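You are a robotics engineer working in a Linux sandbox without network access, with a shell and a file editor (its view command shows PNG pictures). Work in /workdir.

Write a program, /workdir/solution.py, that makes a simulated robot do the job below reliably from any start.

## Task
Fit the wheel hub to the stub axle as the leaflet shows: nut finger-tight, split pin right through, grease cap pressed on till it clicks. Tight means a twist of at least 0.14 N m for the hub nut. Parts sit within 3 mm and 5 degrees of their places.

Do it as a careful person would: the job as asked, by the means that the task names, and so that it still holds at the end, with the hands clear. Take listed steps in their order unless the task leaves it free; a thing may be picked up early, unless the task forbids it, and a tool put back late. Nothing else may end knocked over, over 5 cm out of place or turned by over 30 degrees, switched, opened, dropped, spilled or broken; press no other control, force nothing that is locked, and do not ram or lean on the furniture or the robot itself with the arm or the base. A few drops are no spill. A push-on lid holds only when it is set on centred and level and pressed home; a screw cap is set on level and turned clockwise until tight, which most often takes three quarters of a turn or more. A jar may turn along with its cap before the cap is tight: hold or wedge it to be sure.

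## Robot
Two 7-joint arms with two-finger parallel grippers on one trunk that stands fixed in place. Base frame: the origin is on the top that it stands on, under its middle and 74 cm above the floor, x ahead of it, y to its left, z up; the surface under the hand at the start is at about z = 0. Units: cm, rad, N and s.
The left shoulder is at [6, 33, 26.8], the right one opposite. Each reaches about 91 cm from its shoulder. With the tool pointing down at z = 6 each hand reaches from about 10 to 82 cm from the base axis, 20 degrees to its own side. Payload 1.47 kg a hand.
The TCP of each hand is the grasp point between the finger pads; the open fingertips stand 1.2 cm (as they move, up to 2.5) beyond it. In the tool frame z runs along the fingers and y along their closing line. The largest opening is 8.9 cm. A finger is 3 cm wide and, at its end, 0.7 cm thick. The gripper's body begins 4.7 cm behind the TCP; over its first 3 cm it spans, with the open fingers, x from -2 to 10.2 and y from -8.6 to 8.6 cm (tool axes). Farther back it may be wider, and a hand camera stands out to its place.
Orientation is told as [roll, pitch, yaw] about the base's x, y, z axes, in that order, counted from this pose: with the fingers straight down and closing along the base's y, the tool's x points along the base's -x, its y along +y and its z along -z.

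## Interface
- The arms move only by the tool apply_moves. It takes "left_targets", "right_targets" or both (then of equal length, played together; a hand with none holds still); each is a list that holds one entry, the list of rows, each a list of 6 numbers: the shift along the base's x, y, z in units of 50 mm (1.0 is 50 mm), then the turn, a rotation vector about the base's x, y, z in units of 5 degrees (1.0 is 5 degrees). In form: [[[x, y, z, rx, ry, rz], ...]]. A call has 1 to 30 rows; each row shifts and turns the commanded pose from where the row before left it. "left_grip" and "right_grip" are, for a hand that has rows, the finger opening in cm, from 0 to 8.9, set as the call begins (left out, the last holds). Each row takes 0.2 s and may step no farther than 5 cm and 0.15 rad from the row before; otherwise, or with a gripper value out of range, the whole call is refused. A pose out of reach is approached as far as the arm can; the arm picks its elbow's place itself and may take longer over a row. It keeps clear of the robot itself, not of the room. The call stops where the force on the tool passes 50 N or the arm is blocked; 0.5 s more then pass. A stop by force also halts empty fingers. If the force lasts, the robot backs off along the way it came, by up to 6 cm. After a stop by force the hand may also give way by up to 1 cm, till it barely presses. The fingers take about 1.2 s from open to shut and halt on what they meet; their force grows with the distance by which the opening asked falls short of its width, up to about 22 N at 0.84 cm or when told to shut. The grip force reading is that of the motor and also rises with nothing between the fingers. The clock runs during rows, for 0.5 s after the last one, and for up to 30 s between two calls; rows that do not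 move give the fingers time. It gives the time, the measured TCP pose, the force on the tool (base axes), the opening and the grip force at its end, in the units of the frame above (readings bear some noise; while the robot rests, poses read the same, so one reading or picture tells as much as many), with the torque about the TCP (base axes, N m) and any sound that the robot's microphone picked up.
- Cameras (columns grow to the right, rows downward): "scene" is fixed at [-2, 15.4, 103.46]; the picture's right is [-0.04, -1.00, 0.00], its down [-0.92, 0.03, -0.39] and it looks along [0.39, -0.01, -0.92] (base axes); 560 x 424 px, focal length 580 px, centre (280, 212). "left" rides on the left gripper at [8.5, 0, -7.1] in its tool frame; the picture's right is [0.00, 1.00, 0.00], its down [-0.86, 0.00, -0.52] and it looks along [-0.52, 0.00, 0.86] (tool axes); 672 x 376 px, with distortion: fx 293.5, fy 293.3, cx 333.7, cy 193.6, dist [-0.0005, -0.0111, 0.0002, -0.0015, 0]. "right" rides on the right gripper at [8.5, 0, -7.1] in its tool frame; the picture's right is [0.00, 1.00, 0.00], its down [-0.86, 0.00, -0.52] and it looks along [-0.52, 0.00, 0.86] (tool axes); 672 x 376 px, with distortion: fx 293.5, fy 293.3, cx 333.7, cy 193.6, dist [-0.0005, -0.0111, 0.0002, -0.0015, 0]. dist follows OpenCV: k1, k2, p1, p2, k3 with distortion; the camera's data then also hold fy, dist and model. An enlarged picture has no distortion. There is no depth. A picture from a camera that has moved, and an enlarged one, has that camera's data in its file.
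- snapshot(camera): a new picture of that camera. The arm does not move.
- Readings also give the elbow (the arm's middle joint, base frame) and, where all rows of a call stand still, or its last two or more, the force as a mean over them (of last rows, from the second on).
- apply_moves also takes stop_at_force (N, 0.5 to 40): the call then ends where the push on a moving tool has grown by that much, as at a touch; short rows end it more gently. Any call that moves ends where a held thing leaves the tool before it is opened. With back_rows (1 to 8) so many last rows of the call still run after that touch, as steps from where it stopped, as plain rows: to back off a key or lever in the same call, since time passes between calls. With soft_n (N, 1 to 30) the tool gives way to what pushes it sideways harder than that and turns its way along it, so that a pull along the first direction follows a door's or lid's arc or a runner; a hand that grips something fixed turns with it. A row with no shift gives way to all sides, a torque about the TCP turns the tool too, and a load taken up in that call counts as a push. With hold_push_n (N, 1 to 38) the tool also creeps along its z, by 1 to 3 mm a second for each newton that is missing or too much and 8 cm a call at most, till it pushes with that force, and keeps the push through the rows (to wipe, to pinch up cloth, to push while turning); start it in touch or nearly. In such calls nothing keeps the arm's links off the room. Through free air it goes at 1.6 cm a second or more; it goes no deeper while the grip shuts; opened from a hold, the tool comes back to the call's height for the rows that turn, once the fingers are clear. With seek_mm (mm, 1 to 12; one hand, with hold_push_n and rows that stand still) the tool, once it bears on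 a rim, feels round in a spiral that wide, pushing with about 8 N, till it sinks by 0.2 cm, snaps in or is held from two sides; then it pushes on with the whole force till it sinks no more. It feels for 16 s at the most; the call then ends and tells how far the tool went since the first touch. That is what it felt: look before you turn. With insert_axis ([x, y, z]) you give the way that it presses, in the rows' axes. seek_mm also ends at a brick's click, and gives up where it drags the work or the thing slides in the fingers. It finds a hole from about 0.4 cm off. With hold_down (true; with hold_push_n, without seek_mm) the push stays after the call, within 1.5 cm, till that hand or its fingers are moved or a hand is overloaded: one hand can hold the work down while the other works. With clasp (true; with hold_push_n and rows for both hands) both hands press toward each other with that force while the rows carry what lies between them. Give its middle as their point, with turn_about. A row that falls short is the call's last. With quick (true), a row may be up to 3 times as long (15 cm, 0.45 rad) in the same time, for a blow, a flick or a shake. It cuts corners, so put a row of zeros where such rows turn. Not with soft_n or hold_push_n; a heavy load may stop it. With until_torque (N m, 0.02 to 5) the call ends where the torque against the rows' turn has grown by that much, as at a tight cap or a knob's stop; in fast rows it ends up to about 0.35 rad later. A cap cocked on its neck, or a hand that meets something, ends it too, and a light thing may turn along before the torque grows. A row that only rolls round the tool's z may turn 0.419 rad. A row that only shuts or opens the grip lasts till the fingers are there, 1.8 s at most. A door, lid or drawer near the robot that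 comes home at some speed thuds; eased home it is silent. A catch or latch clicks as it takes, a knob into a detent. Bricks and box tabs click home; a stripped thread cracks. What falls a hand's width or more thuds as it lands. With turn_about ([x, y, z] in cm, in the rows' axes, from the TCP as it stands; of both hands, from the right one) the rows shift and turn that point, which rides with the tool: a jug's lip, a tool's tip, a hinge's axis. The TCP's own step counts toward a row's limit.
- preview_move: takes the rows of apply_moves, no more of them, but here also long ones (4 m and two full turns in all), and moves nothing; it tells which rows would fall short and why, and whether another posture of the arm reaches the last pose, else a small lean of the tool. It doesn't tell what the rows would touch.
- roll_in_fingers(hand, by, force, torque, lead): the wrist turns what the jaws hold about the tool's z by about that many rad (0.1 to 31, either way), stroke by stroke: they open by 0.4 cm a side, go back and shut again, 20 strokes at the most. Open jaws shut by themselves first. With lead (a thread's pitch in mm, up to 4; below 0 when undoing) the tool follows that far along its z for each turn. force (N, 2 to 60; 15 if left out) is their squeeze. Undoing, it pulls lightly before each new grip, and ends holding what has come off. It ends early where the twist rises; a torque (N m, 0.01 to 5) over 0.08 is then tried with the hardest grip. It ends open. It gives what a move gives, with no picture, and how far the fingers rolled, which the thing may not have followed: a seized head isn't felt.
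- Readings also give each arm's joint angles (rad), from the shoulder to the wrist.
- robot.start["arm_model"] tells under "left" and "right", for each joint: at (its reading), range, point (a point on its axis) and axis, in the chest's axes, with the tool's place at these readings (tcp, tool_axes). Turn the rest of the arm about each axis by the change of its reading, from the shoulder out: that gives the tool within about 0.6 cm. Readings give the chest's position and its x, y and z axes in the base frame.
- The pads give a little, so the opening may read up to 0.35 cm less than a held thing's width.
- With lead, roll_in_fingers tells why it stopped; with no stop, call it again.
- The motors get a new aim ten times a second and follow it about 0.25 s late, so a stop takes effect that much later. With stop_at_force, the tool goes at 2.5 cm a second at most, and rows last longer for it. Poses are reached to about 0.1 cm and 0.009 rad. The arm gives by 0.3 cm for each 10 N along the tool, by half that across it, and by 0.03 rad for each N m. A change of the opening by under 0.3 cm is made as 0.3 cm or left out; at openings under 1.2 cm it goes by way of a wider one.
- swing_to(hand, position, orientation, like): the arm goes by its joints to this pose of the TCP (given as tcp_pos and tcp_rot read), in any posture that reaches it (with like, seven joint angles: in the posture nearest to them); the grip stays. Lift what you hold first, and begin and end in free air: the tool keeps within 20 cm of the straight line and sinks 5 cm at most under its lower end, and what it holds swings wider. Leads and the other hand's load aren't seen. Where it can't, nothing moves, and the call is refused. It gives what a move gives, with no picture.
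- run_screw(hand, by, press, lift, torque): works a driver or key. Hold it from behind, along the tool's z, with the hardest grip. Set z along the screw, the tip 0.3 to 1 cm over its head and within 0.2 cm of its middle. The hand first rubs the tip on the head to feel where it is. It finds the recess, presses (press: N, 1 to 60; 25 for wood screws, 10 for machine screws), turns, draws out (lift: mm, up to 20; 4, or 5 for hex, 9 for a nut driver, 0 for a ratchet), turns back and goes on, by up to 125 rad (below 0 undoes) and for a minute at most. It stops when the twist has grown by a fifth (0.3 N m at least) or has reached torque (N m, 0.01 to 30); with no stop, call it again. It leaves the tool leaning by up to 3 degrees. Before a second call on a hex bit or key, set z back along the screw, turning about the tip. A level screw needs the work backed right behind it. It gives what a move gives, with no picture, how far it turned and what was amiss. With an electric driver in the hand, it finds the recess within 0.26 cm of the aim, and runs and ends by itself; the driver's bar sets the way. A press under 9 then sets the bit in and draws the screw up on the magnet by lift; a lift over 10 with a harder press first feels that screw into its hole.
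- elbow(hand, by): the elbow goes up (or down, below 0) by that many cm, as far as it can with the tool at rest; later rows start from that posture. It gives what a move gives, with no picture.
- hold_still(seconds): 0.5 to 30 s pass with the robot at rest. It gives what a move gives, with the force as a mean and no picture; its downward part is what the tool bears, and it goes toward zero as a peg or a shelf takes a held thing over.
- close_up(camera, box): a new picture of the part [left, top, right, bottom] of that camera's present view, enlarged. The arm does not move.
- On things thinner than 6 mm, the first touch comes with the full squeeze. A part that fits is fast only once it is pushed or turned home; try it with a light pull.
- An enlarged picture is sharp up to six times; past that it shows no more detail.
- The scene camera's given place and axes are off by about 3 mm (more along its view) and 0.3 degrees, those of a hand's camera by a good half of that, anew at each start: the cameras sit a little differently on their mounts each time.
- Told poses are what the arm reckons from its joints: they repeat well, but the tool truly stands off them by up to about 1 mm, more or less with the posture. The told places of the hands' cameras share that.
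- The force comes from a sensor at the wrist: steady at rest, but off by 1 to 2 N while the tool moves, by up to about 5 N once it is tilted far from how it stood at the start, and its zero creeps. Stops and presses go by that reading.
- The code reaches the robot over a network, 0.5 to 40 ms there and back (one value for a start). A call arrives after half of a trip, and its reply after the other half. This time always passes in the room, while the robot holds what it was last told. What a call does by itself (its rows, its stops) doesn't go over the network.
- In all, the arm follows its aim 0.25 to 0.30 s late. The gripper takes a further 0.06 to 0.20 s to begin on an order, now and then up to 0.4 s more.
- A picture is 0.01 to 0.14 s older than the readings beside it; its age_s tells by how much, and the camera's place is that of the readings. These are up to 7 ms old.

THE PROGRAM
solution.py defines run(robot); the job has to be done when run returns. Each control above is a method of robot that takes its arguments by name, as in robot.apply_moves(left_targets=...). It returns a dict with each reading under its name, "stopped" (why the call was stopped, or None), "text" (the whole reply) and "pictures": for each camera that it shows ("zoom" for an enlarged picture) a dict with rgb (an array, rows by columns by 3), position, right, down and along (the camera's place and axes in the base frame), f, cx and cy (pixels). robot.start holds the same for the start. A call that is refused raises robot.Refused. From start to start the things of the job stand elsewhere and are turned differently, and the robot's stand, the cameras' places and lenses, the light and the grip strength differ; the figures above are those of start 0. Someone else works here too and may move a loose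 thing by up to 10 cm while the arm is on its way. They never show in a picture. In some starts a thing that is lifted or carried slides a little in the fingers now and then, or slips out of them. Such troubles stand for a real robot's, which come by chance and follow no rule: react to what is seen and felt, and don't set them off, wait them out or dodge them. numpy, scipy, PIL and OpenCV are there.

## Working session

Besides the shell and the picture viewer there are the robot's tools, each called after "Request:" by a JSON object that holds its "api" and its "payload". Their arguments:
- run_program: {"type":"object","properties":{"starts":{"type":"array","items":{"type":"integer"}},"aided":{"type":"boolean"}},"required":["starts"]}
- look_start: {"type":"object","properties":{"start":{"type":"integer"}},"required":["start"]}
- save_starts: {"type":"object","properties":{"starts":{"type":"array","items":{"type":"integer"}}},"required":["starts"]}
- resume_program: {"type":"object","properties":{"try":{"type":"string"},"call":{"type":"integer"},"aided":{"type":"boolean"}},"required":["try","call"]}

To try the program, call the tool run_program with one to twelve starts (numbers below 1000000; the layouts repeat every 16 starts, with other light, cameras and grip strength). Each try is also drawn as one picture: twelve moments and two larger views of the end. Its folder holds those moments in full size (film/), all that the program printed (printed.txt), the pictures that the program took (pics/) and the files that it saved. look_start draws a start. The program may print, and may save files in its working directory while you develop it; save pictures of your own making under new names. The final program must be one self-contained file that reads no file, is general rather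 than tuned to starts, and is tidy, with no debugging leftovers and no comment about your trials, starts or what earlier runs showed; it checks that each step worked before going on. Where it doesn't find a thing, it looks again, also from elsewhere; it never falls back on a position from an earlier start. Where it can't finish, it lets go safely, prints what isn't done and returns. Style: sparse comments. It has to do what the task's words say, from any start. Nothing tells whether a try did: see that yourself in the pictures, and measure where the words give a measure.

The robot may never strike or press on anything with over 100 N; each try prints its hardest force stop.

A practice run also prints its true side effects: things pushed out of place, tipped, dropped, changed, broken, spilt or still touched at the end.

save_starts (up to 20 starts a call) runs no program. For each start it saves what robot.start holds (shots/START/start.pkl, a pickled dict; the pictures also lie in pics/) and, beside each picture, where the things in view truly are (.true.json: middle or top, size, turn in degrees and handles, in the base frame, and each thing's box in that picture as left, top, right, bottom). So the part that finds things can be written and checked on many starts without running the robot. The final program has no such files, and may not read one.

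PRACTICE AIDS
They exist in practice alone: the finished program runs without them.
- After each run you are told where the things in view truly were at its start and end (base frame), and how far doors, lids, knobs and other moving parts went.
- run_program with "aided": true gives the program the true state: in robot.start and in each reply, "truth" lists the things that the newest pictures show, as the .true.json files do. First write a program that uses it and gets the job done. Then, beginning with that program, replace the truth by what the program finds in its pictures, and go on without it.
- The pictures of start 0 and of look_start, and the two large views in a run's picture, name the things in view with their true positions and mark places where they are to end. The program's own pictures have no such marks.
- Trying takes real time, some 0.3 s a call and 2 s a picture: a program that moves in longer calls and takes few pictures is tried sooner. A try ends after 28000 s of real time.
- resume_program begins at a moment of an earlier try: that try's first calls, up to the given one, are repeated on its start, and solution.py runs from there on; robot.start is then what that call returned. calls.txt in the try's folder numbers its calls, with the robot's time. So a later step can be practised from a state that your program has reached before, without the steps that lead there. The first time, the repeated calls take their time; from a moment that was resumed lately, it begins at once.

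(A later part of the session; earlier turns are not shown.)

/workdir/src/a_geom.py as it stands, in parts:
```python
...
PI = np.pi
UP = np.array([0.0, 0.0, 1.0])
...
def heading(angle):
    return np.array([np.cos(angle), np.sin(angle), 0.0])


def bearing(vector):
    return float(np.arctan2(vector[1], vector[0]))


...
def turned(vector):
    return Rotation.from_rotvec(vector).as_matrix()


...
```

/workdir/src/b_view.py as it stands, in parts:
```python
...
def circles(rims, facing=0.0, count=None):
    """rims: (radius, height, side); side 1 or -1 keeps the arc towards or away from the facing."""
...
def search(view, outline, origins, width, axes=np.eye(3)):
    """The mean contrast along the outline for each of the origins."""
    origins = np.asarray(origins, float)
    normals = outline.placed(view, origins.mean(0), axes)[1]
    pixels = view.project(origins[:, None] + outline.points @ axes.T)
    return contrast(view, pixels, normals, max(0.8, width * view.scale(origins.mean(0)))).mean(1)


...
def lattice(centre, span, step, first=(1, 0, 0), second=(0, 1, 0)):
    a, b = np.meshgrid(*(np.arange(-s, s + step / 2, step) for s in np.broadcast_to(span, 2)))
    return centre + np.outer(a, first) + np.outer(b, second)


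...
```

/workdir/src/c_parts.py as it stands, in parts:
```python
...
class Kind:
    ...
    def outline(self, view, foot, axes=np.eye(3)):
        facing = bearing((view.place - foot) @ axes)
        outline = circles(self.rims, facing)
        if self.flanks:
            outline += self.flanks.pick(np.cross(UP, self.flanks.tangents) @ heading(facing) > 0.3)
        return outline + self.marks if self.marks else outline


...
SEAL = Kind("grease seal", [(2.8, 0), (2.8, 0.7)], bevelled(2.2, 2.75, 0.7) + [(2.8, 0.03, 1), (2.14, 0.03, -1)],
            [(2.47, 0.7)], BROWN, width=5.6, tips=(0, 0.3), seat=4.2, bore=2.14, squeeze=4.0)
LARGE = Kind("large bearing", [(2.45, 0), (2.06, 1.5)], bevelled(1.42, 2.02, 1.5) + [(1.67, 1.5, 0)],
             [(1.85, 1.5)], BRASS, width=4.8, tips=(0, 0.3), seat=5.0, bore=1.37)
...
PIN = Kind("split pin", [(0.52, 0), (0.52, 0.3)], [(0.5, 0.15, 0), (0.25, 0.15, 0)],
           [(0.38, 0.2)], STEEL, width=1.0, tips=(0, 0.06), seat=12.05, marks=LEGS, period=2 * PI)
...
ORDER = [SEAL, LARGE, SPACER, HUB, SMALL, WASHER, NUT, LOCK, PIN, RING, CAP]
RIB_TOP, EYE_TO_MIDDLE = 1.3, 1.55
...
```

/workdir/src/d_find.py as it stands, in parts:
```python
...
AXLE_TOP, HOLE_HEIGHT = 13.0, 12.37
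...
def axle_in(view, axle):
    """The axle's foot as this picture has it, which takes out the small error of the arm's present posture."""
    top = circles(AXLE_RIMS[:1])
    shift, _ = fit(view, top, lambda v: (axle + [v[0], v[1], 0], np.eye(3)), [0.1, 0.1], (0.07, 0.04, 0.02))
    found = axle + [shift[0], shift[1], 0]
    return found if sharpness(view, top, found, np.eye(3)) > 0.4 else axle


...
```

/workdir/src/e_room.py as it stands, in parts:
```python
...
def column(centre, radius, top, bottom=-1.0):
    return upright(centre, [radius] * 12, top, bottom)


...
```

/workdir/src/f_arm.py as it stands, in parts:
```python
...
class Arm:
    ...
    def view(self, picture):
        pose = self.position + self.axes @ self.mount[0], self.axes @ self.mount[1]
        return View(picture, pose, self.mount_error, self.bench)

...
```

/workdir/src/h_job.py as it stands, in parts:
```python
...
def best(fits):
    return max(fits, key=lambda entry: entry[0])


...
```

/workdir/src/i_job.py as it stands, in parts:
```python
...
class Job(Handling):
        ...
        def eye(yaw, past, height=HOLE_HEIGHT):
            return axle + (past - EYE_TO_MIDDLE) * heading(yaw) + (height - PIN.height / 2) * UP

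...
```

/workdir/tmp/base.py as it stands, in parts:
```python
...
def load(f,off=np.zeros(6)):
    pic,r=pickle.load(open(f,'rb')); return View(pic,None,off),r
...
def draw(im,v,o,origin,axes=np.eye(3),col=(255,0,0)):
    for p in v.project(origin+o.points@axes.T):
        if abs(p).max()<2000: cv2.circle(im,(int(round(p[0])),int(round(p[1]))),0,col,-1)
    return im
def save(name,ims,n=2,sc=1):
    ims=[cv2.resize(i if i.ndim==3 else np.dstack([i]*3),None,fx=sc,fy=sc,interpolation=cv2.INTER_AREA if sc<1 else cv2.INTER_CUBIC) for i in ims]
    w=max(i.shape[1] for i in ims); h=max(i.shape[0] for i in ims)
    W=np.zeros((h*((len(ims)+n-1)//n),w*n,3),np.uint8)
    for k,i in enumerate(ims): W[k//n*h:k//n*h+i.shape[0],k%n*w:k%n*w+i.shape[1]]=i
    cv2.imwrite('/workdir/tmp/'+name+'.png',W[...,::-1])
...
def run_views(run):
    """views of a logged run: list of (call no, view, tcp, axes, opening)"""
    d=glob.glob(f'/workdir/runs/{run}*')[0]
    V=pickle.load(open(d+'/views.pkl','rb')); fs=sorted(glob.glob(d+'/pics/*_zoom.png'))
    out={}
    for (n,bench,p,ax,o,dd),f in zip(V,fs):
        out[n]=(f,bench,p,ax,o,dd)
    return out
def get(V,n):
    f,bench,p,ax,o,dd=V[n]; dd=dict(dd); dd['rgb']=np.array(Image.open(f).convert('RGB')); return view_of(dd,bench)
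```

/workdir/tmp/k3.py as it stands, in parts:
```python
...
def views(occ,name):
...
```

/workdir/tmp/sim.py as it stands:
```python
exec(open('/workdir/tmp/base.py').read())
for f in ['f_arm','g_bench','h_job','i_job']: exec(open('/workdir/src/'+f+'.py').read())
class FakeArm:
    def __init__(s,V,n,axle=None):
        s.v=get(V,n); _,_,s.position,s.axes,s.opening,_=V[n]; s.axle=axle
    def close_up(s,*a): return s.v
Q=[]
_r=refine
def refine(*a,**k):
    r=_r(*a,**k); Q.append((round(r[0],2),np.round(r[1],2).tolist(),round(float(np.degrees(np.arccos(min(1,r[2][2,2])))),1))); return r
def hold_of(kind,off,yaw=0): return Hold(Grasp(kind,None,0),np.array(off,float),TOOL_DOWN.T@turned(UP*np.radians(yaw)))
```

```bash
cd /workdir && for s in 33 35 36 40 44 46 47; do dev/lg 037_start$s 0 3000 200 | grep "fit_pin"; done; cat > tmp/p1.py <<'E'
exec(open('/workdir/tmp/base.py').read())
import re
ims=[]
for s in (33,35,36,40,44,46):
    t=open(glob.glob(f'/workdir/runs/037_start{s}/log.txt')[0]).read()
    n=int(re.search(r'fit_pin.*#(\d+)',t).group(1))
    V=run_views(f'037_start{s}'); ims.append(get(V,n).rgb)
save('m',ims,3,0.7)
E
python3 tmp/p1.py
```

```text
 589.5 fit_pin -> <split pin [34.36 -20.1 12.3] 134.8 q0.00> #432TRUE [36.4,-18.9,8.3] z[8.1,8.4] yaw -100.0 tilt 179
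 523.7 fit_pin -> <split pin [24.99 21.55 12.19] 90.0 q0.00> #364TRUE [25.0,23.2,12.2] z[12.0,12.5] yaw -90.0 tilt 15
 525.3 fit_pin -> <split pin [37.76 -16.57 12.22] 135.3 q0.00> #360TRUE [36.7,-15.6,12.2] z[12.0,12.5] yaw -45.0 tilt 15
 460.2 fit_pin -> <split pin [37.75 -16.54 12.22] 134.9 q0.00> #300TRUE [36.7,-15.6,12.2] z[12.0,12.5] yaw -46.0 tilt 15
 485.4 fit_pin -> <split pin [35.05 -28.41 12.19] 89.9 q0.00> #329TRUE [35.0,-26.7,12.2] z[12.0,12.5] yaw -89.0 tilt 10
 690.8 fit_pin -> <split pin [32.95 18.71 12.18] 45.3 q0.00> #503TRUE [34.0,19.8,12.2] z[12.0,12.5] yaw -135.0 tilt 15
 532.1 fit_pin -> <split pin [34.26 -13.06 12.2] 135.2 q0.00> #350TRUE [33.2,-12.0,12.2] z[12.0,12.5] yaw -45.0 tilt 15
```

View /workdir/tmp/m.png

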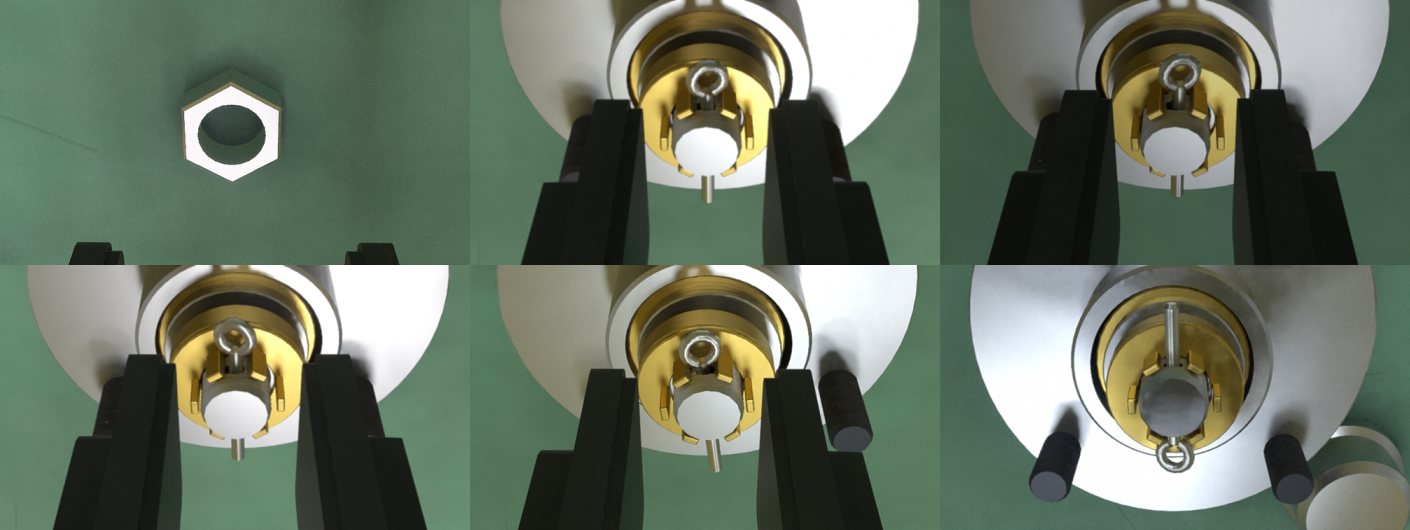

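```bash
cd /workdir && ls runs/037_start33/pics | wc -l; ls runs/037_start33/pics | sed -n '1,3p;$p'; python3 -c "
import pickle;print(len(pickle.load(open('runs/037_start33/views.pkl','rb'))))"; cat > tmp/p2.py <<'E'
exec(open('/workdir/tmp/sim.py').read())
import re
ims=[]
def pin_in(view,axle,yaw):
    axle, axes = axle_in(view, axle), turned(UP * yaw)
    feet = axle + PIN.seat * UP + lattice(np.zeros(3),(1.0,0.1),0.04,heading(yaw),heading(yaw+PI/2))-2.1*heading(yaw)
    out=[]
    for roll in (0,0.26,-0.26):
        rolled=axes@turned([roll,0,0])
        guess = feet[search(view, circles(PIN.rims), feet, 0.04, rolled).argmax()]
        out.append(refine(view, PIN, guess, rolled, axes, [0.15, 0.1, 0.02, 0.05, 0.02, 0.05], hidden_by=column(axle, 1.0, AXLE_TOP)))
    q,foot,ax=best(out)
    return q,(foot-axle)@axes+[EYE_TO_MIDDLE,0,0],foot,ax,[round(o[0],2) for o in out]
for s in (35,36,40,44,46,47):
    t=open(glob.glob(f'/workdir/runs/037_start{s}/log.txt')[0]).read()
    m=re.search(r'fit_pin -> <split pin \[.*?\] ([-\d.]+) .*#(\d+)(.*)',t); n=int(m.group(2)); yaw=np.radians(float(m.group(1)))
    ax=np.array([float(x) for x in re.search(r'calibrate.*?(?:left|right) \[(.*?)\]',t).group(1).split()])
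    V=run_views(f'037_start{s}'); ns=sorted(V); v=get(V,n)
    q,rel,foot,axes,qs=pin_in(v,ax,yaw); print(s,round(q,2),rel,qs,m.group(3),ax)
    ims.append(draw(v.rgb.copy(),v,PIN.outline(v,foot,axes),foot,axes))
    # absent: the look at the lock
    n2=int(re.search(r'on_axle -> <nut lock.*?#(\d+)',t).group(1)); v=get(V,n2)
    for y in (yaw,yaw+PI): print('    absent',pin_in(v,ax,y)[::4])
save('m',ims,3,0.7)
E
python3 tmp/p2.py
```

```text
386
000_left.json
000_left.png
000_right.json
995_zoom.png
177
35 0.5 [ 0.141 -0.014 12.05 ] [0.27, 0.34, 0.5] TRUE [25.0, 23.2, 12.2] z[12.0, 12.5] yaw -90.0 tilt 15 [24.99 23.01 -0.03]
    absent (0.042643774300813675, [0.04, 0.04, 0.02])
    absent (0.07272695004940033, [0.06, 0.04, 0.07])
36 0.44 [-0.061  0.034 12.05 ] [0.36, 0.16, 0.44] TRUE [36.7, -15.6, 12.2] z[12.0, 12.5] yaw -45.0 tilt 15 [ 36.76 -15.55   0.  ]
    absent (0.03781650960445404, [0.02, 0.04, 0.02])
    absent (0.0750230923295021, [0.07, 0.04, 0.08])
40 0.48 [ 0.004  0.087 12.05 ] [0.4, 0.48, 0.36] TRUE [36.7, -15.6, 12.2] z[12.0, 12.5] yaw -46.0 tilt 15 [ 36.77 -15.55   0.  ]
    absent (0.06047724932432175, [0.06, 0.03, 0.04])
    absent (0.027505438774824142, [0.03, 0.03, 0.03])
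44 0.59 [ 0.298 -0.117 12.05 ] [0.41, 0.32, 0.59] TRUE [35.0, -26.7, 12.2] z[12.0, 12.5] yaw -89.0 tilt 10 [ 35.02 -26.99  -0.03]
    absent (0.021084554493427277, [0.02, 0.02, 0.0])
    absent (0.07402945309877396, [0.04, 0.02, 0.07])
46 0.65 [ 0.026 -0.    12.05 ] [0.59, 0.65, 0.64] TRUE [34.0, 19.8, 12.2] z[12.0, 12.5] yaw -135.0 tilt 15 [33.92 19.7  -0.04]
    absent (0.0625, [0.05, 0.05, 0.06])
    absent (0.0637376457452774, [0.06, 0.04, 0.03])
47 0.42 [-0.007 -0.059 12.049] [0.24, 0.34, 0.42] TRUE [33.2, -12.0, 12.2] z[12.0, 12.5] yaw -45.0 tilt 15 [ 33.21 -12.02  -0.02]
    absent (0.049414582550525665, [0.04, 0.05, 0.05])
    absent (0.06121683493256569, [0.03, 0.06, 0.06])
```

View /workdir/tmp/m.png

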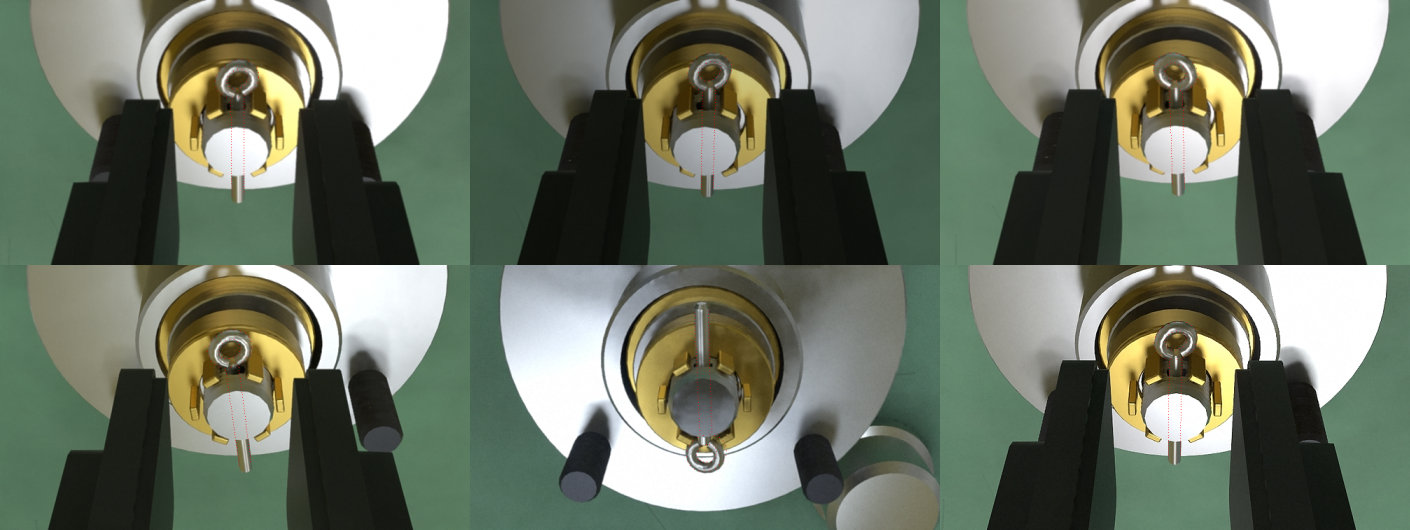

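```bash
cd /workdir && sed -i "s|fs=sorted(glob.glob(d+'/pics/\*_zoom.png'))|fs=sorted(glob.glob(d+'/pics/*_zoom.png'),key=lambda f:int(f.split('/')[-1].split('_')[0]))|" tmp/base.py && cat > tmp/h1.py <<'E'
exec(open('/workdir/tmp/sim.py').read())
import re
def records(pat='037_*'):
    for d in sorted(glob.glob('/workdir/runs/'+pat)):
        t=open(d+'/log.txt').read(); V=run_views(d.split('/')[-1]); ax=None
        for l in t.split('\n'):
            m=re.search(r'axle_in -> .* from \[(.*?)\]',l)
            if m: ax=np.array([float(x) for x in m.group(1).split()])
            m=re.search(r'on_axle -> (.*?) #(\d+) .*TRUE \[(.*?)\] z\[(.*?)\] yaw (\S+) tilt (\S+)',l)
            if m and int(m.group(2)) in V:
                k=[k for k in ORDER if k.name in m.group(1)]
                if k: yield d[-7:],V,int(m.group(2)),k[0],ax,np.array(eval(m.group(3))),float(m.group(6)),m.group(1)
def hanging(view,kind,axle,seat,shaft):
    rims=circles(kind.rims,bearing(view.place-axle)); starts=[]
    for tilt,angle in [(0,0)]+list(product((0.14,0.27),np.arange(12)*PI/6)):
        axes=turned(tilt*heading(angle+PI/2))
        feet=lattice(axle+(seat+0.3+AXLE_TOP)/2*UP,((AXLE_TOP-seat-0.3)/2,0.15*(tilt>0)),0.075,UP,heading(angle))
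        scores=search(view,rims,feet,0.06,axes)
        starts.append((scores.max(),feet[scores.argmax()],axes))
    starts.sort(key=lambda s:-s[0])
    return best(refine(view,kind,foot,axes,np.eye(3),[0.08,0.08,0.2,0.1,0.1,0],hidden_by=shaft) for _,foot,axes in starts[:6])
if __name__=='__main__':
  for name,V,n,kind,ax,c,tilt,old in records():
    if tilt>2 and kind in (LARGE,SEAL):
        v=get(V,n); t0=time.time(); axle=axle_in(v,ax)
        q,foot,axes=hanging(v,kind,axle,kind.seat,column(axle,0.8,AXLE_TOP))
        mid=foot+axes[:,2]*kind.height/2
        print(name,n,f'q{q:.2f}',foot-axle,'mid err',mid-c,f'tilt {np.degrees(np.arccos(axes[2,2])):.0f}/{tilt} dir {np.degrees(bearing(axes[:,2])):.0f} true dir {np.degrees(bearing(c-axle)):.0f} {time.time()-t0:.1f}s',old[-12:])
E
python3 tmp/h1.py
```

```text
start33 222 q0.82 [0.033 0.026 7.818] mid err [0.131 0.048 0.12 ] tilt 16/16.0 dir 121 true dir 143 0.4s q0.50> False
start33 224 q0.82 [0.007 0.032 7.772] mid err [0.12  0.034 0.077] tilt 15/16.0 dir 121 true dir 143 0.4s q0.53> False
start34 107 q0.84 [-0.034  0.041  7.688] mid err [-0.091 -0.012 -0.105] tilt 14/16.0 dir 69 true dir 61 0.3s q0.85> False
start34 109 q0.84 [-0.048  0.03   7.691] mid err [-0.097 -0.014 -0.104] tilt 15/16.0 dir 68 true dir 62 0.3s q0.81> False
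start34 122 q0.85 [-0.052  0.052  7.654] mid err [-0.097 -0.031 -0.137] tilt 14/16.0 dir 65 true dir 63 0.4s q0.49> False
start34 136 q0.84 [ 0.014 -0.009  7.84 ] mid err [ 0.033 -0.05   0.041] tilt 16/16.0 dir 86 true dir 91 0.3s q0.83> False
start34 150 q0.83 [-0.001  0.005  7.818] mid err [ 0.005 -0.038 -0.08 ] tilt 16/16.0 dir 114 true dir 111 0.4s q0.56> False
start34 165 q0.85 [ 0.003 -0.011  7.839] mid err [ 0.034 -0.044  0.04 ] tilt 16/16.0 dir 148 true dir 145 0.3s q0.78> False
start35 101 q0.85 [0.066 0.023 7.933] mid err [ 0.019 -0.024  0.123] tilt 16/16.0 dir -134 true dir -133 0.3s q0.82> False
start35 103 q0.87 [0.059 0.025 7.921] mid err [ 0.011 -0.026  0.112] tilt 16/16.0 dir -134 true dir -134 0.3s q0.85> False
start35 119 q0.79 [0.107 0.005 7.968] mid err [0.117 0.04  0.157] tilt 17/16.0 dir -161 true dir -154 0.3s q0.79> False
start36 105 q0.83 [0.044 0.037 7.921] mid err [0.01  0.059 0.143] tilt 16/16.0 dir -170 true dir -161 0.3s q0.81> False
start36 107 q0.79 [0.03  0.028 7.899] mid err [0.    0.043 0.121] tilt 16/16.0 dir -170 true dir -163 0.3s q0.75> False
start36 131 q0.80 [0.    0.022 7.869] mid err [0.046 0.083 0.088] tilt 17/16.0 dir -67 true dir -82 0.4s q0.65> False
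start37 215 q0.78 [0.036 0.055 7.678] mid err [ 0.067  0.066 -0.089] tilt 12/15.0 dir 4 true dir -0 0.3s q0.54> False
start37 217 q0.75 [0.051 0.088 7.562] mid err [ 0.059  0.09  -0.201] tilt 10/15.0 dir 3 true dir 3 0.3s q0.68> False
start37 232 q0.78 [0.006 0.015 7.751] mid err [ 0.022 -0.069 -0.02 ] tilt 14/14.0 dir -107 true dir -129 0.3s q0.79> False
start37 248 q0.77 [ 0.006 -0.009  7.819] mid err [ 0.085 -0.038  0.039] tilt 16/16.0 dir -4 true dir 6 0.4s q0.49> False
start37 275 q0.83 [ 0.    -0.015  7.837] mid err [ 0.039 -0.021  0.059] tilt 15/15.0 dir 38 true dir 47 0.4s q0.79> False
start37 277 q0.81 [-0.014  0.067  7.664] mid err [ 0.006  0.042 -0.107] tilt 13/15.0 dir 38 true dir 48 0.3s q0.76> False
start37 292 q0.77 [0.03  0.021 7.784] mid err [ 0.091 -0.032  0.012] tilt 14/16.0 dir 25 true dir 52 0.4s q0.82> False
start37 307 q0.90 [-0.003  0.063  7.676] mid err [-0.02  -0.008 -0.097] tilt 14/17.0 dir 46 true dir 55 0.3s q0.81> False
start39 102 q0.79 [ 0.002 -0.026  7.817] mid err [-0.049  0.014  0.012] tilt 15/16.0 dir 1 true dir -9 0.4s q0.48> False
start39 104 q0.79 [-0.006 -0.027  7.815] mid err [-0.054  0.005  0.008] tilt 15/16.0 dir 1 true dir -7 0.3s q0.49> False
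start42 115 q0.74 [0.141 0.165 4.774] mid err [-0.013  0.001  0.001] tilt 16/10.0 dir 62 true dir 51 0.5s q0.67> False
start42 126 q0.78 [0.122 0.158 4.77 ] mid err [-0.003 -0.    -0.004] tilt 16/10.0 dir 59 true dir 54 0.4s q0.74> False
start42 137 q0.78 [0.135 0.161 4.76 ] mid err [-0.021 -0.008 -0.013] tilt 16/10.0 dir 61 true dir 51 0.3s q0.66> False
start42 148 q0.75 [0.135 0.167 4.764] mid err [-0.012  0.012 -0.008] tilt 15/10.0 dir 62 true dir 51 0.5s q0.67> False
start42 159 q0.77 [0.141 0.169 4.781] mid err [-0.019 -0.001  0.008] tilt 15/10.0 dir 61 true dir 51 0.4s q0.67> False
start42 172 q0.76 [0.075 0.169 4.722] mid err [-0.047 -0.004 -0.052] tilt 16/10.0 dir 42 true dir 51 0.4s q0.67> False
start44 98 q0.91 [ 0.087 -0.002  7.893] mid err [0.116 0.044 0.088] tilt 15/15.0 dir 170 true dir -177 0.4s q0.89> False
start44 100 q0.92 [ 0.093 -0.001  7.902] mid err [0.124 0.048 0.097] tilt 15/15.0 dir 170 true dir -176 0.3s q0.88> False
start45 96 q0.80 [0.017 0.004 7.826] mid err [-0.032 -0.064 -0.015] tilt 14/14.0 dir -164 true dir 171 0.4s q0.81> False
start45 98 q0.80 [0.069 0.045 7.924] mid err [ 0.014 -0.025  0.081] tilt 14/14.0 dir -165 true dir 169 0.4s q0.77> False
start46 285 q0.83 [ 0.004 -0.007  7.741] mid err [ 0.029 -0.125 -0.071] tilt 14/15.0 dir 60 true dir 76 0.4s q0.56> False
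start46 287 q0.88 [-0.003 -0.007  7.747] mid err [ 0.029 -0.123 -0.067] tilt 14/15.0 dir 59 true dir 77 0.3s q0.59> False
```

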